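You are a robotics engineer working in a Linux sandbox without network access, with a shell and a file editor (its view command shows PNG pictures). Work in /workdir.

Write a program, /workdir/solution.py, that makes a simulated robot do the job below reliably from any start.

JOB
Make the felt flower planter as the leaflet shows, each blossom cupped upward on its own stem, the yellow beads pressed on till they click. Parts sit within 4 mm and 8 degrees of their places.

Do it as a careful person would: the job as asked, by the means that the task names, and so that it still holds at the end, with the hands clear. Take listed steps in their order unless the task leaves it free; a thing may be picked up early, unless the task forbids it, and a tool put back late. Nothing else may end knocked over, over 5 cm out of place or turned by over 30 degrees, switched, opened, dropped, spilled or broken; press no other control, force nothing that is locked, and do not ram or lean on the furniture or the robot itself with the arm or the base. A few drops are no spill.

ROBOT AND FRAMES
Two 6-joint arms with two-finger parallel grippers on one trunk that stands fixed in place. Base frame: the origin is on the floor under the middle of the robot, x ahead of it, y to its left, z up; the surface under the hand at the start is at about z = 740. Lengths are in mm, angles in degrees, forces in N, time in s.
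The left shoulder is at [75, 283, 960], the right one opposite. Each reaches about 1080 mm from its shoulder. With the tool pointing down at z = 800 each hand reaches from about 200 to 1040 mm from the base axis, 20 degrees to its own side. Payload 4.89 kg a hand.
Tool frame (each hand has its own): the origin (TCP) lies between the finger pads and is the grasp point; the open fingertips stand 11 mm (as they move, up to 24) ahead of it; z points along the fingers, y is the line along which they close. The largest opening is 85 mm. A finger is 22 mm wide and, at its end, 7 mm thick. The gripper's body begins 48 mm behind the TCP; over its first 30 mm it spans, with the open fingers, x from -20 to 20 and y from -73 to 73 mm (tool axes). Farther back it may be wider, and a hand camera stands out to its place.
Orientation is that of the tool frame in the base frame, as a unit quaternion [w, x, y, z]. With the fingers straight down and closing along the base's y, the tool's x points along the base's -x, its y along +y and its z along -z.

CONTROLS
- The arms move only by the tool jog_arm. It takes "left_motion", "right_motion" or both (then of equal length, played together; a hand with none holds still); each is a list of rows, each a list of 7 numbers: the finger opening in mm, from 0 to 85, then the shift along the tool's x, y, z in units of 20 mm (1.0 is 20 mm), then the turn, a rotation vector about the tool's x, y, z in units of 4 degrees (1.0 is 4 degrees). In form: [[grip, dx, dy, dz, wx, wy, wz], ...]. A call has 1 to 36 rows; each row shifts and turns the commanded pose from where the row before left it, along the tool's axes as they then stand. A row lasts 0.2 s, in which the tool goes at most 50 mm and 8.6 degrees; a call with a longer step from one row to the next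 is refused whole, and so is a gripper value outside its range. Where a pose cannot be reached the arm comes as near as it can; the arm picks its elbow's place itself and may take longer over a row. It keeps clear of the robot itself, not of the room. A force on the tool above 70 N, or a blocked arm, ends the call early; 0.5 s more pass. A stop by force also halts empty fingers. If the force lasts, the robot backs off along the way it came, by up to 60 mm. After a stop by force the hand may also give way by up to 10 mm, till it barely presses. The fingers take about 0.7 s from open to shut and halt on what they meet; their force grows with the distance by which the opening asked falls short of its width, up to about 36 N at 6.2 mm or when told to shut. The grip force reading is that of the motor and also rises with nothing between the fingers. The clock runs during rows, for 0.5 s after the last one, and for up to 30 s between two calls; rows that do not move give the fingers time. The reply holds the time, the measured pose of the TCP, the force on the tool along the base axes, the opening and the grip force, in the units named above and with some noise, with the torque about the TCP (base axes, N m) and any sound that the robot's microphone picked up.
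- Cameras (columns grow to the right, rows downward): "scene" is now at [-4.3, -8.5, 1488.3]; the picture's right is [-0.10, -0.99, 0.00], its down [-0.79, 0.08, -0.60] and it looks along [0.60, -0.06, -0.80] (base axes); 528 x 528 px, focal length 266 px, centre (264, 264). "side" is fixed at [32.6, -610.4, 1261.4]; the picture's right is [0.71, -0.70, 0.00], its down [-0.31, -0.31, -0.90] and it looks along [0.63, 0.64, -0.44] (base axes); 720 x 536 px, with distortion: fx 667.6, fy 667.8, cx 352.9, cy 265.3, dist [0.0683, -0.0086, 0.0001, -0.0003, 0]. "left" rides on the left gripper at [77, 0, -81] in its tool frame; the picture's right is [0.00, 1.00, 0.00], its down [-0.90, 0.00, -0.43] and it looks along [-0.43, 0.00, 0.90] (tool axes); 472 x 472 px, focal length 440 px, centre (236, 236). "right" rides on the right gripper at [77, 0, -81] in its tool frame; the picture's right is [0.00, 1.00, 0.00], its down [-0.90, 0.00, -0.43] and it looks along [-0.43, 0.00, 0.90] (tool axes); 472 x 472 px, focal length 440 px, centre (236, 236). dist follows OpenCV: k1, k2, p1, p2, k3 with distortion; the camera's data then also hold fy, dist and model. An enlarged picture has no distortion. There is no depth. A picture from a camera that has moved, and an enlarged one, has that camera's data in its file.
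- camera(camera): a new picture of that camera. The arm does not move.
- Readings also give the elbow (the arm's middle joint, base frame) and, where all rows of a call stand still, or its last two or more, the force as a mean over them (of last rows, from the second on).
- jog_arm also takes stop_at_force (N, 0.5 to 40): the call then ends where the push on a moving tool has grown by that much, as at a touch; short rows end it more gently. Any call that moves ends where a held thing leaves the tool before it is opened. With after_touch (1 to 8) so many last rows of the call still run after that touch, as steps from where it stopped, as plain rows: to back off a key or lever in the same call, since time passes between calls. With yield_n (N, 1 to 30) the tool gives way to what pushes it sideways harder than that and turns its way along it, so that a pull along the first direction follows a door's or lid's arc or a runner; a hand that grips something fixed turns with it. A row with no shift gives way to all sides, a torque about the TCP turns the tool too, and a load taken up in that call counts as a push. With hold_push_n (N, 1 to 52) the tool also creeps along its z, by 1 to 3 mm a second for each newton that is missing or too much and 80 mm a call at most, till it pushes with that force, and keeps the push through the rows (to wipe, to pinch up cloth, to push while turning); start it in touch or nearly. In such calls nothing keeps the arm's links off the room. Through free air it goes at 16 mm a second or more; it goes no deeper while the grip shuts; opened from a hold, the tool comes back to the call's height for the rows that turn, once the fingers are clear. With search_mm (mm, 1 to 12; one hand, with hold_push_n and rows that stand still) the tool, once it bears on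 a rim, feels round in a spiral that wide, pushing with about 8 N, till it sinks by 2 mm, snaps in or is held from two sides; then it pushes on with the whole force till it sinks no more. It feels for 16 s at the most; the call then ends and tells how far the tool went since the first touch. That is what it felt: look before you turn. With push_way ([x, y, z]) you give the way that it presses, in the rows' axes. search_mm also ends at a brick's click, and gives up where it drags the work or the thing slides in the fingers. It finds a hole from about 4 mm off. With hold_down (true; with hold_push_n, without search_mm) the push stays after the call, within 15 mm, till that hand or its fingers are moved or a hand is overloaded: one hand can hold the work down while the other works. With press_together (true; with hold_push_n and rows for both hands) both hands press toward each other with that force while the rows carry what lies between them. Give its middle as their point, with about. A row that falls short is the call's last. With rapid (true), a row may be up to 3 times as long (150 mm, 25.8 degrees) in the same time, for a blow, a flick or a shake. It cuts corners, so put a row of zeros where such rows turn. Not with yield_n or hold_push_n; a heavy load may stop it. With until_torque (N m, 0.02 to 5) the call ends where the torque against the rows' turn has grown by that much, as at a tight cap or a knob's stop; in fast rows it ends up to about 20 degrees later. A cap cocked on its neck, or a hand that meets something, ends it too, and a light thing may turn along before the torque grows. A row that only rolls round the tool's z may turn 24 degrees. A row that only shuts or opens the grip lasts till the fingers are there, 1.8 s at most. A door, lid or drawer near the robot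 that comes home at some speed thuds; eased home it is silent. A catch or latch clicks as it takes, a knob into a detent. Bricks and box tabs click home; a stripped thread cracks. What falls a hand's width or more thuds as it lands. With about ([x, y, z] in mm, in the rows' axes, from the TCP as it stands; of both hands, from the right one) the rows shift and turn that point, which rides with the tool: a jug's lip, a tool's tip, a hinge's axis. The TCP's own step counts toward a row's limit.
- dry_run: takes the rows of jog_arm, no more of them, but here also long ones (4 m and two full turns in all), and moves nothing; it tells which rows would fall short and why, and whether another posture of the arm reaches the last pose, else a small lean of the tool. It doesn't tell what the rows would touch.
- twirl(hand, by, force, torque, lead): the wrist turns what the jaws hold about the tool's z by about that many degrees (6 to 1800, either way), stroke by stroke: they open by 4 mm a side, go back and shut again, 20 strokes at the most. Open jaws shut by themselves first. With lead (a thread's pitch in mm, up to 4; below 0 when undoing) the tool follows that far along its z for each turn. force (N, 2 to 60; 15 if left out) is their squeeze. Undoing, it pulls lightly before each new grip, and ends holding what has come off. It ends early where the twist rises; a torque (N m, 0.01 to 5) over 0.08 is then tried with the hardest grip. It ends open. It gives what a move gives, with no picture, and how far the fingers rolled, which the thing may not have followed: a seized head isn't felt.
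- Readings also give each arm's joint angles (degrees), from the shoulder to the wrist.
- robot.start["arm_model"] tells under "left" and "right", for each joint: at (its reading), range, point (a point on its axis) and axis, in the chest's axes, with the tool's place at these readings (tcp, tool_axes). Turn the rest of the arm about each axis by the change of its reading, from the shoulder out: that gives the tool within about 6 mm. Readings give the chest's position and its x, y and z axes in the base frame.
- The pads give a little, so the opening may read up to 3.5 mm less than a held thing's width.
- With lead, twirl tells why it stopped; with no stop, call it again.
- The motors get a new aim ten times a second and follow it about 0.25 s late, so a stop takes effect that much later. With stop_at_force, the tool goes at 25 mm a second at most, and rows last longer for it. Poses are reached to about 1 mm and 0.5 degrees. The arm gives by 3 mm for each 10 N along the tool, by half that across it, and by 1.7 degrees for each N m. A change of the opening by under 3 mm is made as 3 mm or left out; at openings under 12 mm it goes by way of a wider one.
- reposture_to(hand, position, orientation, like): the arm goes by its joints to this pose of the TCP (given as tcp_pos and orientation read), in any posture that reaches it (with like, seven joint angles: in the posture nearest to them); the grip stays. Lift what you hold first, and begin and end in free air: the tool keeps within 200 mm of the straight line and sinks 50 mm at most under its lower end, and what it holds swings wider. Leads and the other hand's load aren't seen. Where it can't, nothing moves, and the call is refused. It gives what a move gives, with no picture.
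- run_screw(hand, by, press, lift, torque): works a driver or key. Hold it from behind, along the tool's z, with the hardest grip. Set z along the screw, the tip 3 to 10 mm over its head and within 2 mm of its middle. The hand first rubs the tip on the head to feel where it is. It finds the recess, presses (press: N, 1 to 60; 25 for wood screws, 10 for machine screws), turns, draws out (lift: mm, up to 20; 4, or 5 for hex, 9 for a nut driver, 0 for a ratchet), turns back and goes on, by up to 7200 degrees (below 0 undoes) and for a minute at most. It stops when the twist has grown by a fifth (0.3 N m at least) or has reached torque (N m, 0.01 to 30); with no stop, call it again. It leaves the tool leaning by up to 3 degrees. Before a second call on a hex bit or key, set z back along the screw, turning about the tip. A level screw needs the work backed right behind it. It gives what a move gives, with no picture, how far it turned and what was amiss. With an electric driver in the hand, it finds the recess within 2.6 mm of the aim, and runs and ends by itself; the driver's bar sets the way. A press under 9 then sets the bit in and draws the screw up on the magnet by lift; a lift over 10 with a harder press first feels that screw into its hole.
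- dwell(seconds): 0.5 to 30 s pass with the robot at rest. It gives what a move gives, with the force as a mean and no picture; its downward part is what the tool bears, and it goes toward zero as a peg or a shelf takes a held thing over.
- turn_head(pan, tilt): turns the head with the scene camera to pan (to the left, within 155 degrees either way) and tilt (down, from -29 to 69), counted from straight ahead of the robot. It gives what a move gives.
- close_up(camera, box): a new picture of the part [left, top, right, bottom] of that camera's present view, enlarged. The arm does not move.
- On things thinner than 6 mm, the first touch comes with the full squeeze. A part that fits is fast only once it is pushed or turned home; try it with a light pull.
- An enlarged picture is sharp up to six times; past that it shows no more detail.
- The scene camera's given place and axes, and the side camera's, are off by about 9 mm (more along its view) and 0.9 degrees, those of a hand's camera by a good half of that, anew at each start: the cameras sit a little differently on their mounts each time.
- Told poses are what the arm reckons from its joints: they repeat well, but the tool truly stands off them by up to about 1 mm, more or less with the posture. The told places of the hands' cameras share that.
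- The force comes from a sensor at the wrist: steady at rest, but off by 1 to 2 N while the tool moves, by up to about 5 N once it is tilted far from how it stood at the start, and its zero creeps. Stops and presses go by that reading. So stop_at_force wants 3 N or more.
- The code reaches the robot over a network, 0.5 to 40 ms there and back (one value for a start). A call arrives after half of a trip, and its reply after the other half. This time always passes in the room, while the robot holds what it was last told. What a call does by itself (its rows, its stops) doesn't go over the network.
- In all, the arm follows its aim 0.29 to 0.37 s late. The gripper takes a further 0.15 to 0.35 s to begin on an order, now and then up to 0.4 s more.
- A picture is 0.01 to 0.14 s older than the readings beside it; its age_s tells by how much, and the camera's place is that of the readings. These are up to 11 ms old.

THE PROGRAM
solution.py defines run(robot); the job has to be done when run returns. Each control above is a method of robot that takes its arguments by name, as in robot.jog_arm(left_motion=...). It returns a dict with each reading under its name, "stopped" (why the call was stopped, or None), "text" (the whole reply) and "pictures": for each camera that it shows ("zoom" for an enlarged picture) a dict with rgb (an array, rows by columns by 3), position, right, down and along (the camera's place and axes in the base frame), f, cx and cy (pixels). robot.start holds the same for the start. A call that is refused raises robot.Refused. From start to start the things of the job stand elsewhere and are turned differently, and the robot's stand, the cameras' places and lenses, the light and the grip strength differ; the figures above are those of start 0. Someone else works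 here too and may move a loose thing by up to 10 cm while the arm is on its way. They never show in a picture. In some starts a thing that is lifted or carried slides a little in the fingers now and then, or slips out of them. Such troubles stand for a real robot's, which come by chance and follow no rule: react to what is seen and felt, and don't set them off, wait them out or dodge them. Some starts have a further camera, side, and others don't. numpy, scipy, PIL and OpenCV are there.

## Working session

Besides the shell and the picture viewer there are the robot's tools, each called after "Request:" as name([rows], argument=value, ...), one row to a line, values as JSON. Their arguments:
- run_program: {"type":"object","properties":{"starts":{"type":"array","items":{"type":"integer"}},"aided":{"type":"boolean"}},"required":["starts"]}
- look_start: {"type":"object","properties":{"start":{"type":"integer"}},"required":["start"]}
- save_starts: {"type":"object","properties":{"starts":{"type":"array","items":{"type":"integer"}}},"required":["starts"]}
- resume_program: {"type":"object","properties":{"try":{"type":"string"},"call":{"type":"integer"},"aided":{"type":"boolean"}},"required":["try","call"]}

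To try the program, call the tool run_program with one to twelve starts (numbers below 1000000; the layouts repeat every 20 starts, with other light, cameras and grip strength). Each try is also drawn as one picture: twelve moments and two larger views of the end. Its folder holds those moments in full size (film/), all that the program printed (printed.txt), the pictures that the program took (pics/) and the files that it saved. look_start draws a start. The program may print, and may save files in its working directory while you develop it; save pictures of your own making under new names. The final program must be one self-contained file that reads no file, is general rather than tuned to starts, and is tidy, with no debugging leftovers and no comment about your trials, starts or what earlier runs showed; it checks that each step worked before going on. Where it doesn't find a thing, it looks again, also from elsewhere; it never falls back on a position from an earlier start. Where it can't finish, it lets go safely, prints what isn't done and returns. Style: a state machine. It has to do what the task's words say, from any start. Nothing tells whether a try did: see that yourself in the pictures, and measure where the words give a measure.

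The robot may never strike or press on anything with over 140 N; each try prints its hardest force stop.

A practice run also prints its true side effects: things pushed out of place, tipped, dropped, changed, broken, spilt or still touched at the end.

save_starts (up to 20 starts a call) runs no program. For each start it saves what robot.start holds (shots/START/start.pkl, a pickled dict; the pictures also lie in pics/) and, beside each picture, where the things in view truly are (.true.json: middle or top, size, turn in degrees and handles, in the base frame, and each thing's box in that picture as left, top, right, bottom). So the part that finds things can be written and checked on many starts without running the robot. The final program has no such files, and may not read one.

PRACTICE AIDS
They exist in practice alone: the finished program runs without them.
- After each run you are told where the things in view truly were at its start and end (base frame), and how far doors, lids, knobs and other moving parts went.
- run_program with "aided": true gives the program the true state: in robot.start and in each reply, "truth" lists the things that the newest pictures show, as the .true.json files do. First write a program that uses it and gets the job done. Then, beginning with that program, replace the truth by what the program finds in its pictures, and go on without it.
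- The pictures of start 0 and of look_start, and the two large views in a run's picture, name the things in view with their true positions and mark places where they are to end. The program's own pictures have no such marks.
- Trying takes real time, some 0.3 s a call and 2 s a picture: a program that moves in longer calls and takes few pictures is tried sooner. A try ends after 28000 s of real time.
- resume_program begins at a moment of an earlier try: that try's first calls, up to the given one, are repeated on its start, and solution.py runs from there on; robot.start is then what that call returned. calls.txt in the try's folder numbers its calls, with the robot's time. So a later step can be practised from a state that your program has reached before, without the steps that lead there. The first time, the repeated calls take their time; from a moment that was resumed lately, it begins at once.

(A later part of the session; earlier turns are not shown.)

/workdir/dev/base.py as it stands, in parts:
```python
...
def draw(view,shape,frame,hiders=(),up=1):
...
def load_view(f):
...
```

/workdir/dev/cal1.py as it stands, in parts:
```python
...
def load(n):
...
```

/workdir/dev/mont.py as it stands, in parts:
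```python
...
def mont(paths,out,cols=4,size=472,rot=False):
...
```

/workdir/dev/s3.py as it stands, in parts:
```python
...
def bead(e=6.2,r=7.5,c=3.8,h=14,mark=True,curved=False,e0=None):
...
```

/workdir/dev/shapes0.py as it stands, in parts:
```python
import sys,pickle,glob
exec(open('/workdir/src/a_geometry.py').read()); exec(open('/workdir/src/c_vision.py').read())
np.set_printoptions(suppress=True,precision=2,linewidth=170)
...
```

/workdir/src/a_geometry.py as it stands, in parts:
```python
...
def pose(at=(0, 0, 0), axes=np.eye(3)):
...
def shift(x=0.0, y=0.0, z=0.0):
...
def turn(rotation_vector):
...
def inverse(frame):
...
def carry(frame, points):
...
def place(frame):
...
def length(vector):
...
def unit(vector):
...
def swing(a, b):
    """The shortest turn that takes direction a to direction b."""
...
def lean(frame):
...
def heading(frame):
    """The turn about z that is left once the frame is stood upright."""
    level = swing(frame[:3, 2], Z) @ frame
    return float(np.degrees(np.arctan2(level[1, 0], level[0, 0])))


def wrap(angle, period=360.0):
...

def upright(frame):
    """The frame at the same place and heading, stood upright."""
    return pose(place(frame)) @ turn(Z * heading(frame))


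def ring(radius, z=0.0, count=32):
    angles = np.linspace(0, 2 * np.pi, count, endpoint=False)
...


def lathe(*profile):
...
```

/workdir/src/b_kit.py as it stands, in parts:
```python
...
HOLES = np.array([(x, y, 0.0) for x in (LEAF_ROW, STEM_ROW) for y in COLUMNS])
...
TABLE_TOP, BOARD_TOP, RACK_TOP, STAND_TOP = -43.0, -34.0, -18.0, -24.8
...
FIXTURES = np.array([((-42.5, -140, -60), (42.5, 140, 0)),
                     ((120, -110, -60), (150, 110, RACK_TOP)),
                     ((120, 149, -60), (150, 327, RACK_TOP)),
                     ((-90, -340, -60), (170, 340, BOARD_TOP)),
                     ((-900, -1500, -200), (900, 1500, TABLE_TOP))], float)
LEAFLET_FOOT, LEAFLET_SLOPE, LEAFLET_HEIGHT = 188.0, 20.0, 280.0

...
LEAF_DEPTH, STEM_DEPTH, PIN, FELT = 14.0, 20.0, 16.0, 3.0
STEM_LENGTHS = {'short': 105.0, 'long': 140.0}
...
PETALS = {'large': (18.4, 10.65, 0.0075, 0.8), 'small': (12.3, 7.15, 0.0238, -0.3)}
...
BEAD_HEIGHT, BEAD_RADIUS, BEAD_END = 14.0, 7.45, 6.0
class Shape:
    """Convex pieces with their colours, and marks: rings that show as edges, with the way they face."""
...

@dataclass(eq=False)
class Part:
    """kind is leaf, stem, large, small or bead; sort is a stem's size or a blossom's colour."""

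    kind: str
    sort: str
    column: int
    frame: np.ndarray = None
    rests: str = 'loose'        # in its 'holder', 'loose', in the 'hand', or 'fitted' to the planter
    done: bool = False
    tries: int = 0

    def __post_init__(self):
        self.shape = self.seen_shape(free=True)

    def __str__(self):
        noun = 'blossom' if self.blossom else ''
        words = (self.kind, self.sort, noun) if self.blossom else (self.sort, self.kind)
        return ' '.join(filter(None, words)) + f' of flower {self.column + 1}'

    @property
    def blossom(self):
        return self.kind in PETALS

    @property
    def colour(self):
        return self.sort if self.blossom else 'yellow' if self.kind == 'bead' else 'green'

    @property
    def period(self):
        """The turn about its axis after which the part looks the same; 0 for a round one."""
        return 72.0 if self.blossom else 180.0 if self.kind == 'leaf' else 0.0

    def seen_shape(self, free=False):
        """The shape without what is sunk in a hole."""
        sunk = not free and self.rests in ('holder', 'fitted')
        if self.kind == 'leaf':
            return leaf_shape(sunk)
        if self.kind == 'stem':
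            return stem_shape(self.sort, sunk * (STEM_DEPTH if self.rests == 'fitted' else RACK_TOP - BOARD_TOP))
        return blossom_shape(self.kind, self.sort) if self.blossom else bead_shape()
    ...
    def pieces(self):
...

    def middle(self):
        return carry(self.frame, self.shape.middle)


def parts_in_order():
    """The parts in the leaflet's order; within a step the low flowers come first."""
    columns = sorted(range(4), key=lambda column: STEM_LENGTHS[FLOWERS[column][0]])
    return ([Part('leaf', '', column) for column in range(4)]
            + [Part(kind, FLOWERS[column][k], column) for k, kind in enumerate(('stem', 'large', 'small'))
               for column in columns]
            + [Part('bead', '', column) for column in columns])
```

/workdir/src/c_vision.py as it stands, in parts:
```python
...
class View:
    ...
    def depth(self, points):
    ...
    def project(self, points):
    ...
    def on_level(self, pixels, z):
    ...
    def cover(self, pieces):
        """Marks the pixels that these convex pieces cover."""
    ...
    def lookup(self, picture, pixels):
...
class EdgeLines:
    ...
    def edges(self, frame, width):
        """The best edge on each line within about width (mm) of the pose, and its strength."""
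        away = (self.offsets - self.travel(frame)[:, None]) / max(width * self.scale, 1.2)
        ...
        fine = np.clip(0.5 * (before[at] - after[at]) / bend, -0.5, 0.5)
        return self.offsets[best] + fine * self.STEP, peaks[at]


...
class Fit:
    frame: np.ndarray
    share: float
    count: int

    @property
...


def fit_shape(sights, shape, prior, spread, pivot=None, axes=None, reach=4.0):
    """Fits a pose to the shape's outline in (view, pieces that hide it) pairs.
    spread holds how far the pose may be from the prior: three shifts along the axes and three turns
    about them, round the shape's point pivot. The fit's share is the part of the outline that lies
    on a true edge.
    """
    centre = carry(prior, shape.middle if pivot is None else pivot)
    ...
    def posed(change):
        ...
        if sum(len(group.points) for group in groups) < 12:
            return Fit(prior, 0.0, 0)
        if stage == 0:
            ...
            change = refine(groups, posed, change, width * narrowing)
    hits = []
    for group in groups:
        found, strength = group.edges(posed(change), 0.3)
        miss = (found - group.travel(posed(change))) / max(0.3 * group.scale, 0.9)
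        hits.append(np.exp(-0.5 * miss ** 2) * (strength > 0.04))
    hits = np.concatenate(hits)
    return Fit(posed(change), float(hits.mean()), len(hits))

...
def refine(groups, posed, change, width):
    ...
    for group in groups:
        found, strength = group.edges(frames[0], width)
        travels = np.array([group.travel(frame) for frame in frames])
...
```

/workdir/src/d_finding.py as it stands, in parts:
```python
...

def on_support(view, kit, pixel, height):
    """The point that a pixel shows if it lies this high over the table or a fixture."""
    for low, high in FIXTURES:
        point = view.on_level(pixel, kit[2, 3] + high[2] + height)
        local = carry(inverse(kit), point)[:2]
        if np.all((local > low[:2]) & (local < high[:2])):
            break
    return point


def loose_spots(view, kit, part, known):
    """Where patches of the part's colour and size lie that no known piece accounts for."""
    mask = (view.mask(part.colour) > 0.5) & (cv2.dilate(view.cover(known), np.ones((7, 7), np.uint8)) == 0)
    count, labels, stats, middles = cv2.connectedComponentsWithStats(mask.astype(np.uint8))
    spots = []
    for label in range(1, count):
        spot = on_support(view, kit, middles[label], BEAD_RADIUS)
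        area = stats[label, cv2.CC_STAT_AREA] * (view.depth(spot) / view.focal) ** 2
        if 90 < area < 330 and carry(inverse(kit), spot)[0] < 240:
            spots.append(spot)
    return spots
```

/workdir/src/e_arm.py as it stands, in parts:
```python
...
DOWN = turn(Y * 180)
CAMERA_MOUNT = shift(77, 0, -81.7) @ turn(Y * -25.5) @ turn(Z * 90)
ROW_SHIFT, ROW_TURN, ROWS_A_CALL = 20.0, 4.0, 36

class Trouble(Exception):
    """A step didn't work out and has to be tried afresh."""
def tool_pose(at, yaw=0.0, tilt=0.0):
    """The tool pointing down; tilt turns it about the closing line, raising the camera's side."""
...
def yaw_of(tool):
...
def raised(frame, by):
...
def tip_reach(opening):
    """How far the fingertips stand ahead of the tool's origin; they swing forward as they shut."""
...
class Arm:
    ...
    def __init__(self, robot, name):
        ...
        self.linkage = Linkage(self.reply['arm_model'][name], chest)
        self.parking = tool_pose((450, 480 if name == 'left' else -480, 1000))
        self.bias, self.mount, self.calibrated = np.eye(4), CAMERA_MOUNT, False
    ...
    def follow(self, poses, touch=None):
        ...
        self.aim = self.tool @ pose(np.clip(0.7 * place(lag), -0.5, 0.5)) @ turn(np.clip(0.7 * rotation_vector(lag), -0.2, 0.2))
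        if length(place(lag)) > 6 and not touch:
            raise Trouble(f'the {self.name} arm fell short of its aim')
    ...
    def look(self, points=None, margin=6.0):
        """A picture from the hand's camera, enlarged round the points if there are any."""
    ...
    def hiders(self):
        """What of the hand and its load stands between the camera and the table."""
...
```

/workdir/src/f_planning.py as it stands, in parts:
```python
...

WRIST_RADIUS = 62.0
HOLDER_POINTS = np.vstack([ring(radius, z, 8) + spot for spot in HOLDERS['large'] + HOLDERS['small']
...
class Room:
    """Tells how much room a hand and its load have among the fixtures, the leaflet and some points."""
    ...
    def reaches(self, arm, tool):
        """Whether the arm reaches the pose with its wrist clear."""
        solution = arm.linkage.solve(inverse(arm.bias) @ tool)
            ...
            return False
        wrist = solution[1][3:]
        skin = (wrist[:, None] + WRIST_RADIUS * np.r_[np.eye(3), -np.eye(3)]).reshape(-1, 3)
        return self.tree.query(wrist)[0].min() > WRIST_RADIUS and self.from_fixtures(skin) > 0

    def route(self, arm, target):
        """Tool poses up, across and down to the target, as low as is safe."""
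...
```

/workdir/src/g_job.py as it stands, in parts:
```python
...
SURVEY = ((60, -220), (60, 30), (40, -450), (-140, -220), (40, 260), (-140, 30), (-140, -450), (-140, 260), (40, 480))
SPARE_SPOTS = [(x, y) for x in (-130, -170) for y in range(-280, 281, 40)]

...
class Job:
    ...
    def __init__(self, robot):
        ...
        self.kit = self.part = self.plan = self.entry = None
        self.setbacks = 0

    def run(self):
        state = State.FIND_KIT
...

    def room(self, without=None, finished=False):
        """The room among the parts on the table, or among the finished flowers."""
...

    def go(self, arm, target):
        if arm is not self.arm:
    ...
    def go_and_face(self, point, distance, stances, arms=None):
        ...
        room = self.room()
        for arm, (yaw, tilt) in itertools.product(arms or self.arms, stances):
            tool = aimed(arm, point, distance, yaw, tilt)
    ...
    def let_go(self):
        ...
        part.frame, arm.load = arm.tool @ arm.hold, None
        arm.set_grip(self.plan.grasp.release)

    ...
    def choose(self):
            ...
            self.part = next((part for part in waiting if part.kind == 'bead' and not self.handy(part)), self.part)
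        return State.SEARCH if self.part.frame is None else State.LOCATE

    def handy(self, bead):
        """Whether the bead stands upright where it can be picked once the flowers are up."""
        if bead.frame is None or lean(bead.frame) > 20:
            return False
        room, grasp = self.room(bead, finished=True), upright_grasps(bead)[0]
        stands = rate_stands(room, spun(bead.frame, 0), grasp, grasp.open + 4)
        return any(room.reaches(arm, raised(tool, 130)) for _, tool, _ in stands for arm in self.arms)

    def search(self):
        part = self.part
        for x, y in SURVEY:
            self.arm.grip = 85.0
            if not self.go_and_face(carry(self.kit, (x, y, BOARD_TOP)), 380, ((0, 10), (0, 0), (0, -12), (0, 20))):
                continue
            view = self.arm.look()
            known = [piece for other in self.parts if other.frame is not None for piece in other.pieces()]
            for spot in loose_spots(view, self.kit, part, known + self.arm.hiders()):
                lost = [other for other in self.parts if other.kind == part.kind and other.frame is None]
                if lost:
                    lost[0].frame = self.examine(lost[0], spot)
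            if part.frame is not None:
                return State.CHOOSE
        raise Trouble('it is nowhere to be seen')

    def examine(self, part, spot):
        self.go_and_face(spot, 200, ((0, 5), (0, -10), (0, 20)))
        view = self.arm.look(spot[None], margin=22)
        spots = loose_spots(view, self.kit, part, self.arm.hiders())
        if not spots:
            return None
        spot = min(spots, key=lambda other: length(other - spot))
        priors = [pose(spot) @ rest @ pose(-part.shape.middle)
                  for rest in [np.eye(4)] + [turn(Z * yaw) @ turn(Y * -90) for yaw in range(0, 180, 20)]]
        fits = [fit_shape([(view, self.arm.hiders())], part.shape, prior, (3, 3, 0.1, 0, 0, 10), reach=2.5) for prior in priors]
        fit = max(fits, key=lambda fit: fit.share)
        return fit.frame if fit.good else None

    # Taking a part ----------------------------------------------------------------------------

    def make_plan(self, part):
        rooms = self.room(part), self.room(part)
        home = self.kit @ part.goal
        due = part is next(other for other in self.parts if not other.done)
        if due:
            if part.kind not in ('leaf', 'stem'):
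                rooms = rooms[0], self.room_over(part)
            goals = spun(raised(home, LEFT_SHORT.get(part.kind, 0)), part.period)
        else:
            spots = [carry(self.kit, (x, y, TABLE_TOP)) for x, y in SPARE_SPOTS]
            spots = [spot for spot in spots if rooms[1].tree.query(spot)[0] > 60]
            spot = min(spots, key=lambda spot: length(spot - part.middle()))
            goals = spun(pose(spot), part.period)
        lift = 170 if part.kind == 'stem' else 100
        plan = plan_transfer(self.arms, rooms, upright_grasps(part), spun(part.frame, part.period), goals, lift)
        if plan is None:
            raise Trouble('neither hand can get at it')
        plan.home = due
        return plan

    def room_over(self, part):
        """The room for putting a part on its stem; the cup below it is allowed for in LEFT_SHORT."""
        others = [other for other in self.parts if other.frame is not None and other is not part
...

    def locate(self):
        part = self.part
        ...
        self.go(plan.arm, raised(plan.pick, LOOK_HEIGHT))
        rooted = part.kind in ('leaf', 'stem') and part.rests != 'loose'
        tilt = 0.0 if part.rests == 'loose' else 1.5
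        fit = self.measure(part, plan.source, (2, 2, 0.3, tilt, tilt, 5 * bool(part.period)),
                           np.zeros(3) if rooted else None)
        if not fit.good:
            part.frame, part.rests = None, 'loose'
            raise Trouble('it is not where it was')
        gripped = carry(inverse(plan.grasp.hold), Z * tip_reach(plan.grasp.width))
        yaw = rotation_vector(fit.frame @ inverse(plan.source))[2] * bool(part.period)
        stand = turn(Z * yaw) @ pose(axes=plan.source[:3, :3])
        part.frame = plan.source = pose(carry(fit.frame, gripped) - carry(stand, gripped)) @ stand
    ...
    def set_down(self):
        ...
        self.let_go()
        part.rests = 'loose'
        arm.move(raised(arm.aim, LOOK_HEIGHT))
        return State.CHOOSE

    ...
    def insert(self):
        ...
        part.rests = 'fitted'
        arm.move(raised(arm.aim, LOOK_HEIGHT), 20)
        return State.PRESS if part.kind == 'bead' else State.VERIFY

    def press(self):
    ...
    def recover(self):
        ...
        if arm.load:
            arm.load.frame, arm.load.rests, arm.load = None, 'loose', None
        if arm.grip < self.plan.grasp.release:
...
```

View /workdir/dev/m.png

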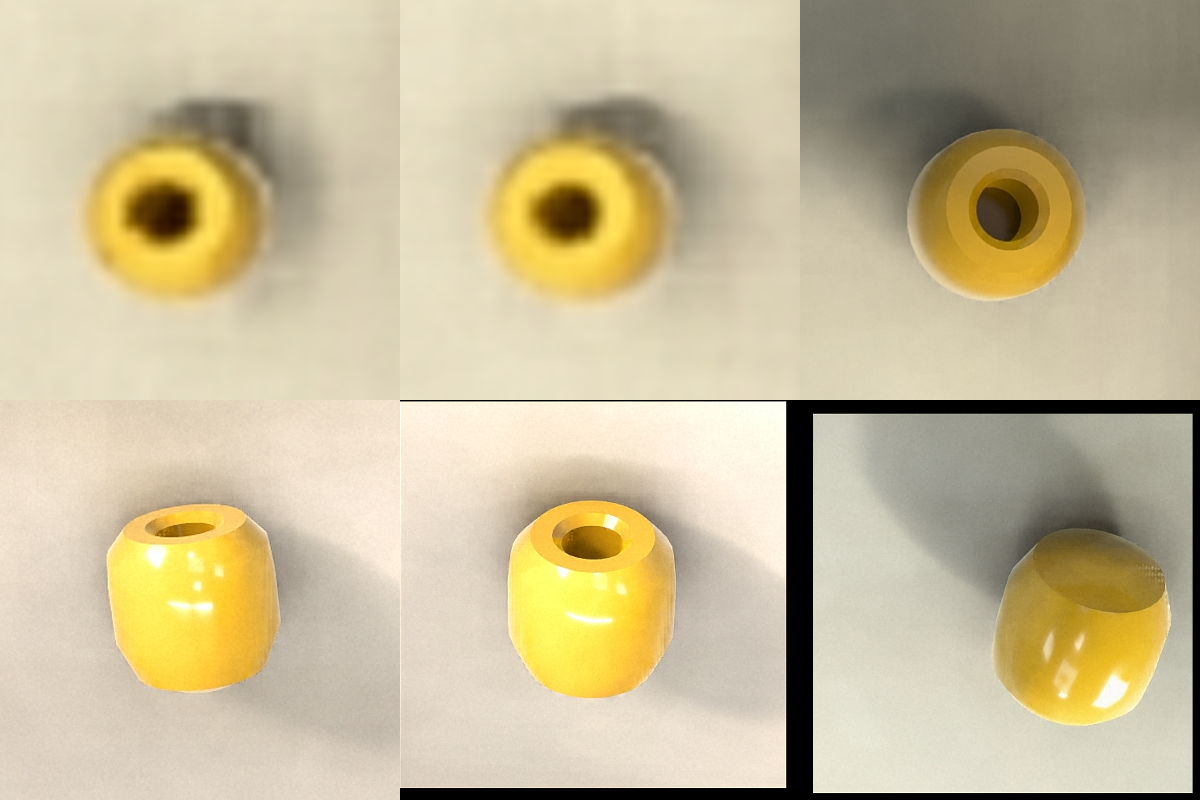

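```bash
cd /workdir
python3 - <<'E'
p='src/a_geometry.py'; s=open(p).read()
s=s.replace('''def ring(radius''','''def bearing(vector):
    return float(np.degrees(np.arctan2(vector[1], vector[0])))


def ring(radius''')
s=s.replace('''    level = swing(frame[:3, 2], Z) @ frame
    return float(np.degrees(np.arctan2(level[1, 0], level[0, 0])))''','''    return bearing((swing(frame[:3, 2], Z) @ frame)[:3, 0])''')
s=s.replace('''def upright(frame):
    """The frame at the same place and heading, stood upright."""
    return pose(place(frame)) @ turn(Z * heading(frame))
''','''def leaning(at, yaw, slope):
    """A frame whose z leans by slope toward its own -x, as seen from above."""
    return pose(at) @ turn(Z * yaw) @ turn(Y * -slope)
''')
open(p,'w').write(s)

p='src/b_kit.py'; s=open(p).read()
s=s.replace("LEAFLET_FOOT, LEAFLET_SLOPE, LEAFLET_HEIGHT = 188.0, 20.0, 280.0","""# The leaflet leans back behind the board; its foot is given from the nearest to the farthest it may stand.
LEAFLET_FEET, LEAFLET_SLOPE, LEAFLET_HEIGHT = (188.0, 197.0, 208.0, 225.0), 20.0, 280.0""")
s=s.replace('''    done: bool = False
    tries: int = 0
''','''    last_seen: np.ndarray = None
    done: bool = False
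''')
s=s.replace('''    def middle(self):
        return carry(self.frame, self.shape.middle)
''','''    def middle(self):
        return carry(self.frame, self.shape.middle)

    def resting(self, at, yaw, slope):
        """The part's frame with its middle over a point of a surface that it rests on."""
        frame = leaning(at, yaw, slope) @ pose(-self.shape.middle)
        return shift(z=at[2] - carry(frame, self.shape.points)[:, 2].min()) @ frame

    def lose(self):
        self.last_seen = self.last_seen if self.frame is None else self.middle()
        self.frame, self.rests = None, 'loose'
''')
open(p,'w').write(s)

p='src/e_arm.py'; s=open(p).read()
s=s.replace("ROW_SHIFT, ROW_TURN","PARKING = np.array([420.0, 540.0, 1000.0])\nROW_SHIFT, ROW_TURN",1)
s=s.replace("tool_pose((450, 480 if name == 'left' else -480, 1000))","tool_pose(PARKING * (1, 1 if name == 'left' else -1, 1))")
s=s.replace("if length(place(lag)) > 6 and not touch:","if length(place(lag)) > 5 + 0.012 * sum(length(place(step)) for step in steps):")
open(p,'w').write(s)

p='src/f_planning.py'; s=open(p).read()
s=s.replace("WRIST_RADIUS = 62.0","WRIST_RADIUS, HANDS_APART = 62.0, 260.0")
s=s.replace('"""Whether the arm reaches the pose with its wrist clear."""','"""Whether the arm reaches the pose with its wrist clear, and away from the parked hand."""')
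s=s.replace('''        wrist = solution[1][3:]
''','''        wrist = solution[1][3:]
        from_parked = np.vstack([wrist, place(tool)])[:, :2] - place(arm.parking)[:2] * (1, -1)
        if np.linalg.norm(from_parked, axis=1).min() < HANDS_APART:
            return False
''')
a=s.index("@dataclass\nclass Grasp")
s=s[:a]+'''@dataclass
class Move:
    """A way to take a part: the frames it may be taken in and put down in, and how the fingers hold it.

    hold is the part's pose in the tool's frame, and width what lies between the pads.
    """

    sources: list
    goals: list
    hold: np.ndarray
    width: float
    cost: float = 0.0
    home: bool = True

    @property
    def open(self):
        return max(self.width + 12, 20.0)

    @property
    def shut(self):
        return max(self.width - 5, 0.0)

    @property
    def release(self):
        return max(self.width + 7, 16.0)


def pinch(width, height, depth, spin=0.0, off_axis=0.0, tilt=0.0, aside=0.0):
    """The hold and width that have the part's axis, at this height, depth behind the fingertips."""
    at_pads = turn(Z * spin) @ shift(0, off_axis, height) @ DOWN @ turn(Y * tilt)
    return inverse(at_pads @ shift(-aside, 0, depth - tip_reach(width))), width


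def spun(frame, period=0.0):
    """The frames that a part of this period can't be told from."""
    return [frame @ turn(Z * spin) for spin in np.arange(0, 360, period or 15)]


def moves_home(part, home):
    """The ways to take an upright part from above to its place."""
    ends = spun(part.frame, part.period), spun(home, part.period)
    if part.kind == 'leaf':
        return [Move(*ends, *pinch(4, 40, 10, spin=90))]
    if part.kind == 'stem':
        return [Move(*ends, *pinch(16, STEM_LENGTHS[part.sort] - PIN - 6, 14))]
    if part.kind == 'bead':
        return [Move(*ends, *pinch(2 * BEAD_RADIUS, BEAD_HEIGHT / 2, 3, aside=aside), abs(aside) / 2)
                for aside in (0, -6, 6)]
    # One pad meets one petal of a blossom and the other meets two.
    middle, radius = PETALS[part.kind][:2]
    one, two = middle + radius, middle * np.cos(np.radians(36)) + radius
    height = 2.8 if part.kind == 'large' else 4.6
    return [Move(*ends, *pinch(one + two, height, 0, spin, side * (one - two) / 2)) for spin, side in ((0, -1), (180, 1))]


def moves_aside(bead, spots):
    """The ways to take a bead to a spare spot, turning it toward upright where there is room for that."""
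    slope = lean(bead.frame)
    yaws = range(0, 360, 15)
    sources = [leaning(bead.middle(), yaw, slope) @ pose(-bead.shape.middle)
               for yaw in ([bearing(-bead.frame[:3, 2])] if 10 < slope < 170 else yaws)]

    def move(cost, end_slope, end_yaws, depth=3.3, **how):
        goals = [bead.resting(spot, yaw, end_slope) for spot in spots for yaw in end_yaws]
        return Move(sources, goals, *pinch(2 * BEAD_RADIUS, BEAD_HEIGHT / 2, depth, **how), cost, home=False)

    if slope < 10:
        return ([move(abs(aside) / 4, 0, yaws, aside=aside) for aside in (0, -6, 6)]
                + [move(4, 0, yaws, tilt=tilt, aside=-6 * np.sign(tilt)) for tilt in (-32, -18, 18, 32)])
    # Held in the pads' corner, it can be taken from above and set down with the hand laid far over.
    moves = [move(max(slope - lead - laid, 0) / 4, max(slope - lead - laid, 0), yaws, tilt=slope - lead, aside=-6.5)
             for lead in (10, 0) for laid in (62, 56)]
    for spin, aside in itertools.product((0, 90, 180, 270), (0, -6, 6)):
        tool = tool_pose(bead.middle(), bearing(-bead.frame[:3, 2]) + spin)
        shifted = move(moves[-1].cost + 12 + abs(aside) / 4, slope, (-90, -45, 45, 90))
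        shifted.hold = inverse(tool @ shift(-aside, 0, 3.3 - tip_reach(shifted.width))) @ sources[0]
        shifted.sources = sources[:1]
        moves.append(shifted)
    return moves


@dataclass
class Plan:
    """Which arm makes which move, from where to where."""

    arm: Arm
    move: Move
    source: np.ndarray
    goal: np.ndarray

    @property
    def pick(self):
        return self.source @ inverse(self.move.hold)


def rate_stands(room, frames, hold, opening):
    """The frames at which the hand has room to come down on the part, each with its tool pose and a cost."""
    for frame in frames:
        tool = frame @ inverse(hold)
        if tool[2, 2] < -0.3 and abs(yaw_of(tool)) < 166:
            gap = room.for_hand(tool, opening)
            if gap > 1:
                gap = min(gap, *(room.for_hand(raised(tool, by), opening) for by in (12, 25, 45, 70, 100)))
            if gap > 1:
                yield frame, tool, 12 / min(gap, 10) + max(abs(yaw_of(tool)) - 110, 0) / 30


def plan_transfer(arms, pick_room, put_room, moves, lift):
    """The cheapest of the moves that an arm can make, or None; the first arm is preferred."""
    options = []
    for move in moves:
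        picks = list(rate_stands(pick_room, move.sources, move.hold, move.open))
        puts = list(rate_stands(put_room, move.goals, move.hold, move.release)) if picks else []
        for (source, pick, pick_cost), (goal, put, put_cost) in itertools.product(picks, puts):
            cost = move.cost + pick_cost + put_cost + abs(yaw_of(put) - yaw_of(pick)) / 120
            for rank, arm in enumerate(arms):
                way = length(place(pick) - place(arm.parking)) / 400 + abs(yaw_of(pick) - yaw_of(arm.aim)) / 240
                options.append((cost + way + 0.4 * rank, Plan(arm, move, source, goal), pick, put))
    known = {}

    def reaches(arm, room, tool):
        key = arm.name, id(tool)
        if key not in known:
            known[key] = all(room.reaches(arm, raised(tool, by)) for by in (lift, 0))
        return known[key]

    for _, plan, pick, put in sorted(options, key=lambda option: option[0]):
        if reaches(plan.arm, pick_room, pick) and reaches(plan.arm, put_room, put):
            return plan
    return None


def aimed(arm, point, distance, yaw, tilt):
    """The tool pose that has the point in the middle of the hand camera's picture."""
    tool = tool_pose((0, 0, 0), yaw, tilt)
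    return pose(point - carry(tool @ arm.mount, Z * distance)) @ tool


'''
open(p,'w').write(s)

p='src/d_finding.py'; s=open(p).read()
a=s.index("def on_support")
s=s[:a]+'''def on_support(view, kit, pixel, height):
    """The spot on the table or a fixture over which, at this height, the pixel's point lies."""
    for low, high in FIXTURES:
        point = view.on_level(pixel, kit[2, 3] + high[2] + height)
        local = carry(inverse(kit), point)[:2]
        if np.all((local > low[:2]) & (local < high[:2])):
            break
    return point - Z * height


def loose_spots(view, kit, part, known):
    """Where patches of the part's colour and size lie that no known piece accounts for."""
    known = known + [carry(kit, ring(6) + hole) for hole in HOLES]
    mask = (view.mask(part.colour) > 0.5) & (cv2.dilate(view.cover(known), np.ones((5, 5), np.uint8)) == 0)
    count, labels, stats, middles = cv2.connectedComponentsWithStats(mask.astype(np.uint8))
    spots = []
    for label in range(1, count):
        spot = on_support(view, kit, middles[label], BEAD_RADIUS)
        area = stats[label, cv2.CC_STAT_AREA] * (view.depth(spot) / view.focal) ** 2
        if 50 < area < 500 and carry(inverse(kit), spot)[0] < 240:
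            spots.append(spot)
    return spots


def fit_bead(sights, bead, spot):
    """Fits a bead that rests at the spot upright, on its side or in between; its ends aren't told apart."""
    best = fit_shape(sights, bead.shape, bead.resting(spot, 0, 0), (3, 3, 0.1, 0, 0, 0), reach=3)
    if best.share > 0.75:
        return best
    for slope, yaws, tilt in ((90, range(0, 180, 20), 0), (38, range(0, 360, 30), 10), (70, range(0, 360, 30), 10)):
        fits = [fit_shape(sights, bead.shape, bead.resting(spot, yaw, slope), (3, 3, 0.1, tilt, tilt, 10), reach=2.5)
                for yaw in yaws]
        best = max([best] + fits, key=lambda fit: fit.share)
        if best.share > 0.75:
            break
    return best


def hole_down(view, frame):
    """The bead's frame with its foot at the hole's end, or None if the view shows neither end well."""
    facing = unit(place(view.frame) - carry(frame, Z * BEAD_HEIGHT / 2)) @ frame[:3, 2]
    if abs(facing) < 0.45:
        return None
    end = BEAD_HEIGHT * (facing > 0)
    middle, rim = (np.median(view.lookup(view.rgb[..., 1], view.project(carry(frame, ring(radius, end)))))
                   for radius in (1.5, 4.7))
    return frame @ shift(z=BEAD_HEIGHT) @ turn(Y * 180) if (middle < 0.8 * rim) == (facing > 0) else frame


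'''
open(p,'w').write(s)

p='src/g_job.py'; s=open(p).read()
def between(a,b,new):
    global s
    i=s.index(a); j=s.index(b,i); s=s[:i]+new+s[j:]
between("    def room(self","    def go(self",'''    def room(self, without=(), finished=False):
        """The room among the parts on the table and, if asked, among the finished flowers."""
        known = [part for part in self.parts if part.frame is not None and part.rests != 'hand']
        points = [carry(part.frame, part.shape.points) for part in known if part not in without]
        if finished:
            points += [carry(self.kit @ part.goal, part.shape.points) for part in self.parts]
        return Room(self.kit, points, self.leaflet_foot)

''')
s=s.replace("        self.setbacks = 0\n\n    def run","        self.leaflet_foot = LEAFLET_FEET[0]\n        self.setbacks = 0\n\n    def run")
s=s.replace('''        for arm, (yaw, tilt) in itertools.product(arms or self.arms, stances):''','''        arms = arms or sorted(self.arms, key=lambda arm: length(point - place(arm.parking)) - 250 * (arm is self.arm))
        for arm, (yaw, tilt) in itertools.product(arms, stances):''')
s=s.replace("self.plan.grasp","self.plan.move").replace("plan.grasp","plan.move").replace("plan.home","plan.move.home")
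between("    def handy(self","    # Taking a part",'''    def handy(self, bead):
        """Whether the bead stands upright where it can be picked once the flowers are up."""
        if bead.frame is None or lean(bead.frame) > 10:
            return False
        if bead.rests == 'fitted':
            return True
        room, move = self.room([bead], finished=True), moves_home(bead, self.kit @ bead.goal)[0]
        stands = rate_stands(room, move.sources, move.hold, move.open + 4)
        return any(room.reaches(arm, raised(tool, 130)) for _, tool, _ in stands for arm in self.arms)

    def search(self):
        """Looks where the part was last seen, then over the table, nearest first."""
        part = self.part
        middles = [carry(self.kit, (x, y, BOARD_TOP)) for x, y in SURVEY]
        if part.last_seen is not None:
            part.frame = self.examine(part, part.last_seen)
            middles.sort(key=lambda middle: length(middle - part.last_seen))
        for middle, stances in [(middle, stances) for stances in SURVEY_STANCES for middle in middles]:
            lost = [other for other in self.parts if other.kind == part.kind and other.frame is None]
            if not lost:
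                return State.CHOOSE
            if self.go_and_face(middle, 380, stances):
                view = self.arm.look()
                for spot in loose_spots(view, self.kit, part, self.known_pieces())[:len(lost) + 2]:
                    if lost and (frame := self.examine(lost[0], spot)) is not None:
                        lost.pop(0).frame = frame
        if part.frame is None:
            raise Trouble('it is nowhere to be seen')
        return State.CHOOSE

    def known_pieces(self):
        return self.arm.hiders() + [piece for part in self.parts if part.frame is not None for piece in part.pieces()]

    def examine(self, part, spot):
        """The pose of a loose part at about this spot, or None."""
        if not self.go_and_face(spot, 200, ((0, 5), (0, -10), (60, 10), (-60, 10), (0, 22))):
            return None
        view = self.arm.look(spot[None], margin=26)
        spots = loose_spots(view, self.kit, part, self.known_pieces())
        if not spots:
            return None
        fit = fit_bead([(view, self.known_pieces())], part, min(spots, key=lambda other: length(other - spot)))
        if not fit.good:
            return None
        frame, along = hole_down(view, fit.frame), wrap(bearing(fit.frame[:3, 2]), 180)
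        for yaw in (along, np.clip(wrap(along + 180), -150, 150)):
            middle = carry(fit.frame, part.shape.middle)
            if frame is None and self.go_and_face(middle, 190, ((yaw, -12), (yaw, -4))):
                view = self.arm.look(middle[None], margin=16)
                again = fit_shape([(view, self.known_pieces())], part.shape, fit.frame, (3, 3, 0.1, 2, 2, 8), reach=6)
                frame = hole_down(view, again.frame) if again.good else None
        return frame

''')
between("    def make_plan(self","    def locate(self",'''    def make_plan(self, part):
        """Plans to take the part home if its turn has come, else to a spare spot."""
        choices = []
        if lean(part.frame) < 10 and part is next(other for other in self.parts if not other.done):
            choices.append(moves_home(part, raised(self.kit @ part.goal, LEFT_SHORT.get(part.kind, 0))))
        if part.kind == 'bead':
            room = self.room([part])
            spots = [carry(self.kit, (x, y, TABLE_TOP)) for x, y in SPARE_SPOTS]
            spots = sorted((spot for spot in spots if room.tree.query(spot)[0] > 60),
                           key=lambda spot: length(spot - part.middle()))
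            choices.append(moves_aside(part, spots[:8:3]))
        # The cup under a small blossom or a bead is allowed for in LEFT_SHORT.
        flower = [other for other in self.parts
                  if other.done and other.column == part.column and other.blossom and part.kind in LEFT_SHORT]
        for self.leaflet_foot, moves in itertools.product(LEAFLET_FEET, choices):
            rooms = self.room([part] + flower * (part.rests == 'fitted')), self.room([part] + flower * moves[0].home)
            plan = plan_transfer(self.arms, *rooms, moves, 170 if part.kind == 'stem' else 100)
            if plan is not None:
                return plan
        raise Trouble('neither hand can get at it')

''')
s=s.replace("part.frame, part.rests = None, 'loose'","part.lose()")
s=s.replace("tilt = 0.0 if part.rests == 'loose' else 1.5","tilt = 0.0 if part.rests == 'loose' and lean(part.frame) < 10 else 1.5")
s=s.replace("(2, 2, 0.3, tilt, tilt, 5 * bool(part.period))","(2, 2, 0.3, tilt, tilt, 5 * turnable)")
s=s.replace("[2] * bool(part.period)\n","[2] * turnable\n")
s=s.replace("        rooted = part.kind in ('leaf', 'stem') and part.rests != 'loose'\n","        rooted = part.kind in ('leaf', 'stem') and part.rests != 'loose'\n        turnable = bool(part.period) or 10 < lean(part.frame) < 170\n")
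s=s.replace('''        part.rests = 'loose'
        arm.move(raised(arm.aim, LOOK_HEIGHT))
''','''        arm.move(raised(arm.aim, LOOK_HEIGHT), 20)
        part.lose()
''')
s=s.replace("            arm.load.frame, arm.load.rests, arm.load = None, 'loose', None","            arm.load.frame = arm.tool @ arm.hold\n            arm.load.lose()\n            arm.load = None")
s=s.replace("SPARE_SPOTS = ","SURVEY_STANCES = (((0, 10), (0, 0), (0, -12), (0, 20)), ((90, 15), (-90, 15), (60, 0), (-60, 0)))\nSPARE_SPOTS = ")
s=s.replace('''        return State.SEARCH if self.part.frame is None else State.LOCATE''','''        if self.part.rests == 'fitted' and self.part.kind == 'bead':
            return State.PRESS
        return State.SEARCH if self.part.frame is None else State.LOCATE''')
s=s.replace("        if arm.grip < self.plan.move.release:","        if self.plan and arm.grip < self.plan.move.release:")
open(p,'w').write(s)
E
cat > dev/s5.py <<'E'
from base import *
import glob
b=Part('bead','',0)
for f in sorted(glob.glob('/workdir/runs/011_start*/*search_view.png')):
    v=load_view(f)
    if v.focal<600: continue
    sp=loose_spots(v,v.kit,b,[])
    if not sp: print(f,'none'); continue
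    t=time.time(); fit=fit_bead([(v,[])],b,sp[0]); h=hole_down(v,fit.frame)
    print(f[-30:-16],len(sp),round(fit.share,2),carry(inverse(v.kit),carry(fit.frame,b.shape.middle)),fit.frame[:3,2],None if h is None else h[:3,2],round(time.time()-t,1))
E
cd dev; python3 s5.py
```

```text
011_start1/007 1 0.91 [  70.72 -129.95  -27.  ] [0. 0. 1.] [0. 0. 1.] 0.1
011_start1/008 1 0.9 [  79.06 -176.9   -27.  ] [0. 0. 1.] [0. 0. 1.] 0.1
011_start1/009 1 0.91 [  93.76 -258.82  -27.  ] [0. 0. 1.] [0. 0. 1.] 0.1
011_start1/014 1 0.81 [-132.17 -199.01  -34.97] [0.87 0.46 0.17] None 3.0
011_start1/015 1 0.8 [-132.76 -199.31  -34.98] [0.85 0.48 0.19] None 3.3
011_start1/016 1 0.73 [-131.57 -198.58  -34.97] [0.86 0.4  0.31] [0.86 0.4  0.31] 2.9
11_start11/007 1 0.84 [-101.27 -180.54  -35.98] [0. 0. 1.] [0. 0. 1.] 0.1
11_start11/008 1 0.67 [  87.29 -365.33  -33.8 ] [-0.33 -0.32  0.89] [-0.33 -0.32  0.89] 2.8
11_start11/009 1 0.9 [ 162.26 -123.94  -27.  ] [0. 0. 1.] [0. 0. 1.] 0.1
11_start11/012 1 0.89 [ 85.92  42.93 -27.  ] [0. 0. 1.] [0. 0. 1.] 0.1
011_start5/007 1 0.88 [ -64.71 -118.96  -27.  ] [0. 0. 1.] [0. 0. 1.] 0.1
011_start5/008 1 0.88 [ 128.03 -256.28  -27.  ] [0. 0. 1.] [0. 0. 1.] 0.1
011_start5/009 1 0.9 [ 164.07 -210.69  -27.  ] [0. 0. 1.] [0. 0. 1.] 0.1
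011_start9/007 1 0.91 [ 165.04 -281.99  -26.99] [0. 0. 1.] [0. 0. 1.] 0.1
011_start9/008 1 0.78 [ 178.41 -141.5   -36.02] [0. 0. 1.] [0. 0. 1.] 0.1
011_start9/011 1 0.79 [179.75  17.25 -36.01] [0. 0. 1.] [0. 0. 1.] 0.1
011_start9/016 1 0.82 [-128.83 -150.54  -34.98] [0.99 0.11 0.1 ] None 3.1
011_start9/017 1 0.81 [-128.2  -150.88  -36.  ] [0. 0. 1.] [0. 0. 1.] 0.1
011_start9/018 1 0.75 [-128.12 -157.77  -36.  ] [0. 0. 1.] [0. 0. 1.] 0.1
```

```bash
cd /workdir; cat > dev/s6.py <<'E'
from base import *
from mont import mont
b=Part('bead','',0); ims=[]
for f in ('1/014','1/015','1/016','11/008','9/016','9/017'):
    v=load_view('/workdir/runs/011_start'+f+'_search_view.png')
    sp=loose_spots(v,v.kit,b,[])[0]; R=[]
    for slope in (0,20,38,55,70,90):
        for yaw in range(0,360,30) if slope else [0]:
            R.append(fit_shape([(v,[])],b.shape,b.resting(sp,yaw,slope),(3,3,.5,10,10,10),reach=2.5))
    R.sort(key=lambda r:-r.share)
    print(f)
    for r in R[:4]: print('  ',round(r.share,2),carry(inverse(v.kit),carry(r.frame,b.shape.middle)),r.frame[:3,2],round(lean(r.frame)))
    u=v.project(carry(R[0].frame,b.shape.middle)).astype(int)*2; h=int(v.focal/v.depth(sp)*24)
    ims.append(draw(v,b.shape,R[0].frame,up=2)[max(u[1]-h,0):u[1]+h,max(u[0]-h,0):u[0]+h])
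mont(ims,'m.png',3,520)
E
cd dev; python3 s6.py
```

```text
1/014
   0.81 [-131.96 -198.95  -35.61] [0.86 0.48 0.16] 81
   0.8 [-132.09 -199.19  -35.61] [0.92 0.39 0.09] 85
   0.8 [-132.16 -199.02  -35.02] [0.89 0.43 0.17] 80
   0.8 [-131.84 -198.98  -35.8 ] [-0.87 -0.48 -0.15] 99
1/015
   0.8 [-132.53 -199.32  -35.21] [0.86 0.47 0.18] 80
   0.74 [-132.04 -199.07  -36.15] [0.02 0.01 1.  ] 2
   0.72 [-132.55 -199.3   -34.97] [-0.87 -0.39  0.29] 73
   0.72 [-132.56 -199.3   -34.97] [-0.89 -0.34  0.3 ] 73
1/016
   0.8 [-132.32 -198.95  -35.69] [0.91 0.42 0.05] 87
   0.78 [-132.46 -198.99  -35.83] [-0.91 -0.41 -0.04] 92
   0.76 [-130.86 -198.39  -34.4 ] [0.05 0.12 0.99] 7
   0.76 [-131.03 -198.25  -34.51] [ 0.12 -0.05  0.99] 7
11/008
   0.8 [  87.56 -365.05  -34.45] [-0.34  0.03  0.94] 20
   0.74 [  87.57 -364.9   -34.47] [-0.32  0.07  0.95] 19
   0.73 [  87.55 -365.45  -34.47] [-0.31  0.16  0.94] 21
   0.71 [  87.34 -365.31  -33.84] [-0.34 -0.32  0.89] 28
9/016
   0.87 [-128.55 -150.55  -35.77] [0.99 0.1  0.09] 85
   0.86 [-128.52 -150.57  -35.85] [-0.99 -0.1  -0.09] 95
   0.84 [-128.69 -150.55  -35.39] [0.99 0.11 0.09] 85
   0.84 [-128.51 -150.66  -35.78] [0.98 0.17 0.08] 85
9/017
   0.83 [-129.33 -151.03  -34.51] [-0.03 -0.01  1.  ] 2
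   0.83 [-129.3  -151.04  -34.55] [-0.02 -0.    1.  ] 1
   0.83 [-129.42 -151.02  -34.48] [ 0.   -0.01  1.  ] 0
   0.83 [-129.3  -151.01  -34.56] [-0.04 -0.04  1.  ] 3
```

View /workdir/dev/m.png

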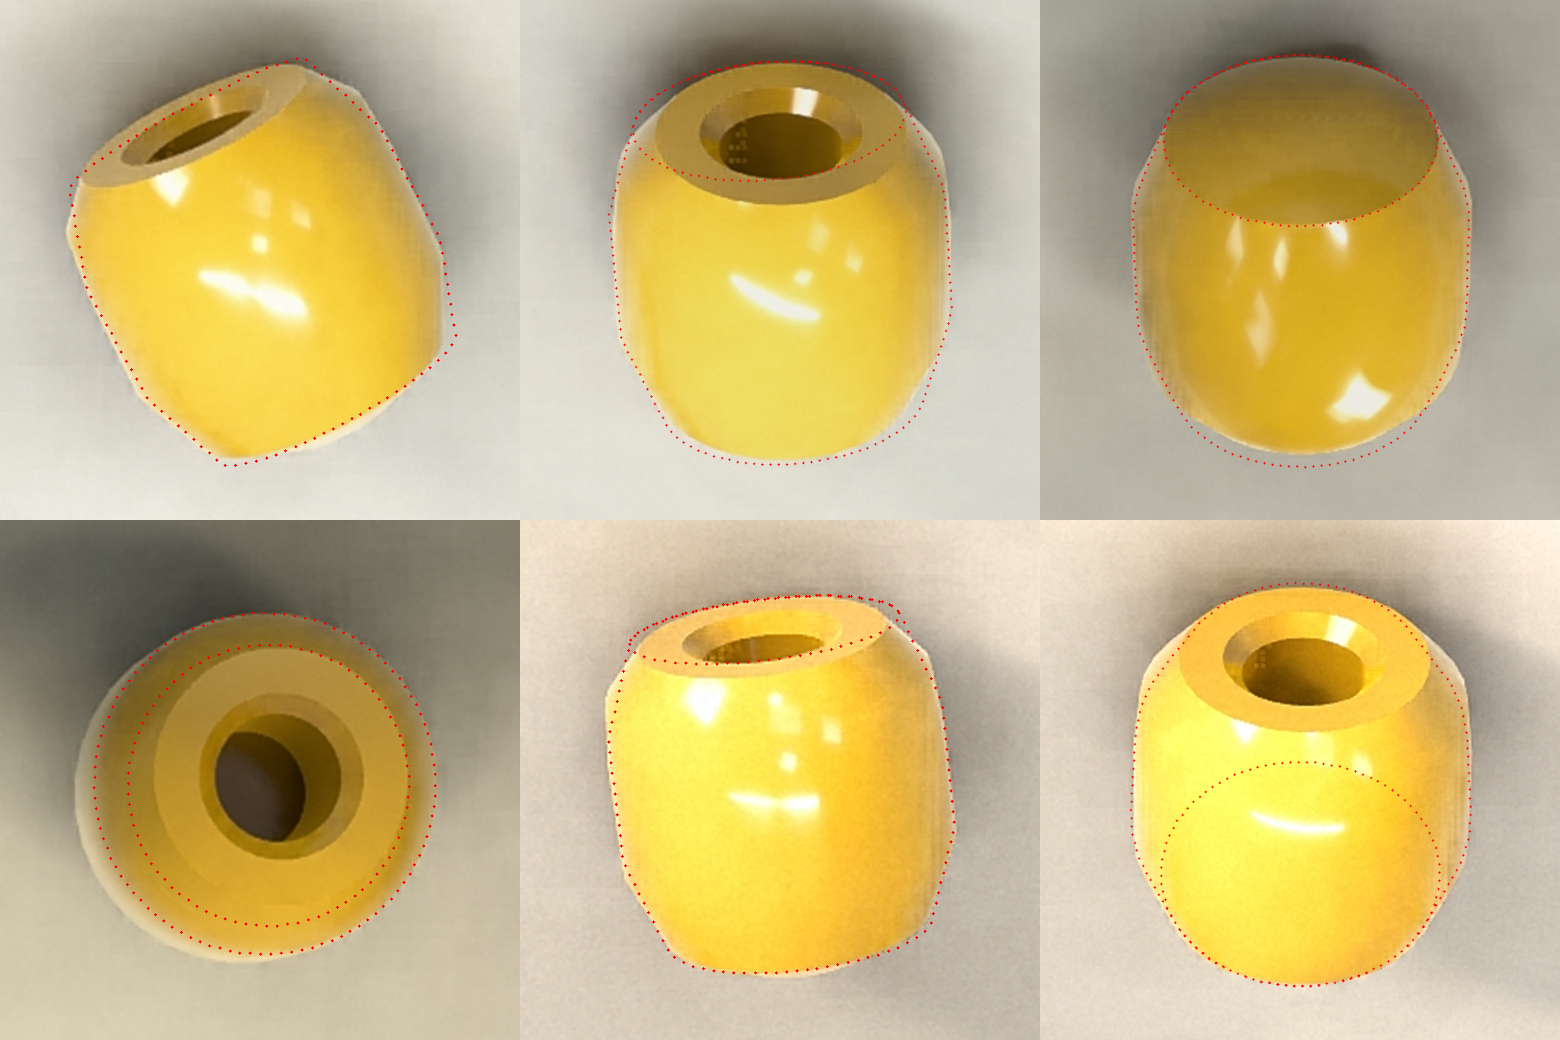

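```bash
cd /workdir; python3 - <<'E'
p='src/c_vision.py'; s=open(p).read()
s=s.replace('''        """The best edge on each line within about width (mm) of the pose, and its strength."""''','''        """The best edge on each line within about width (mm) of the pose, its score and its slope."""''')
s=s.replace("return self.offsets[best] + fine * self.STEP, peaks[at]","return self.offsets[best] + fine * self.STEP, peaks[at], self.slope[at]")
s=s.replace('''    frame: np.ndarray
    share: float
    count: int
''','''    """share is the part of the outline that lies on an edge; contrast weighs that by how clear the edges are."""

    frame: np.ndarray
    share: float = 0.0
    contrast: float = 0.0
    count: int = 0
''')
s=s.replace('''    about them, round the shape's point pivot. The fit's share is the part of the outline that lies
    on a true edge.
''','''    about them, round the shape's point pivot.
''')
s=s.replace("return Fit(prior, 0.0, 0)","return Fit(prior)")
s=s.replace('''    hits = []
    for group in groups:
        found, strength = group.edges(posed(change), 0.3)''','''    hits, contrasts = [], []
    for group in groups:
        found, strength, slope = group.edges(posed(change), 0.3)''')
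s=s.replace('''    hits = np.concatenate(hits)
    return Fit(posed(change), float(hits.mean()), len(hits))''','''        contrasts.append(hits[-1] * np.tanh((slope / 0.45) ** 2))
    hits = np.concatenate(hits)
    return Fit(posed(change), hits.mean(), np.concatenate(contrasts).mean(), len(hits))''')
s=s.replace("found, strength = group.edges(frames[0], width)","found, strength, _ = group.edges(frames[0], width)")
open(p,'w').write(s)
E
cat > dev/s7.py <<'E'
from base import *
from mont import mont
def bead(e0=5.5,c0=2.3,c1=9.5,h1=13.3,e1=6,h=14,r=7.45,rh=3.5):
    return Shape([lathe((0,e0),(c0,r),(c1,r),(h1,e1),(h,2))],['yellow'],[(ring(e1,h1),Z),(ring(e0),-Z),(ring(rh),-Z)])
b=Part('bead','',0)
C=[('1/014',(.91,.42,0)),('1/015',(.91,.42,0)),('1/016',(.91,.42,0)),('11/008',(.47,.15,-.87)),('9/016',(.99,.12,0)),('9/017',(.99,.12,0)),('1/007',(0,0,1)),('5/007',(0,0,1)),('11/012',(0,0,1))]
D=[]
for f,ax in C:
    v=load_view('/workdir/runs/011_start'+f+'_search_view.png'); sp=loose_spots(v,v.kit,b,[])[0]
    D.append([v,pose(sp+Z*7.3)@swing(Z,unit(np.array(ax,float)))@shift(z=-7)])
def ev(k,keep=False):
    sh=bead(**k); out=[]
    for d in D:
        t=0 if abs(d[1][2,2])>.999 else 4
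        r=fit_shape([(d[0],[])],sh,d[1],(2,2,.1,t,t,t),reach=2); out.append(r)
        if keep: d[1]=r.frame
    return out
k=dict(e0=5.5,c0=2.3,c1=9.5,h1=13.3,e1=6,h=14,r=7.45,rh=3.5)
ev(k,1); sc=lambda k: np.mean([r.contrast for r in ev(k)])
best=sc(k); print(best)
for step in (.4,.2,.2):
    for n in k:
        for sg in (1,-1):
            k2=dict(k); k2[n]=round(k[n]+sg*step*(.3 if n=='r' else 2 if n[0]=='c' else 1),2); s=sc(k2)
            if s>best: best,k=s,k2; break
    ev(k,1); print(best,k)
ims=[]
for d,r in zip(D,ev(k)):
    v=d[0]; print(round(r.share,2),round(r.contrast,2),r.frame[:3,2],round(lean(r.frame)))
    u=v.project(carry(r.frame,Z*7)).astype(int)*2; h=int(v.focal/v.depth(place(r.frame))*24)
    ims.append(draw(v,bead(**k),r.frame,up=2)[max(u[1]-h,0):u[1]+h,max(u[0]-h,0):u[0]+h])
mont(ims,'m.png',3,450)
E
cd dev; python3 s7.py
```

```text
0.8133940532571644
0.8171919854160923 {'e0': 5.5, 'c0': 3.1, 'c1': 9.5, 'h1': 13.7, 'e1': 6, 'h': 14.4, 'r': 7.45, 'rh': 3.5}
0.8212107604346528 {'e0': 5.5, 'c0': 3.5, 'c1': 9.5, 'h1': 13.5, 'e1': 6, 'h': 14.6, 'r': 7.51, 'rh': 3.5}
0.8212107604346528 {'e0': 5.5, 'c0': 3.5, 'c1': 9.5, 'h1': 13.5, 'e1': 6, 'h': 14.6, 'r': 7.51, 'rh': 3.5}
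0.96 0.93 [0.91 0.42 0.03] 88
0.86 0.8 [0.91 0.42 0.03] 88
0.86 0.78 [0.91 0.41 0.03] 88
0.57 0.48 [ 0.55  0.18 -0.81] 145
0.96 0.92 [ 0.99  0.11 -0.  ] 90
0.93 0.87 [ 0.99  0.11 -0.  ] 90
0.93 0.91 [0. 0. 1.] 0
0.87 0.78 [0. 0. 1.] 0
0.92 0.92 [0. 0. 1.] 0
```

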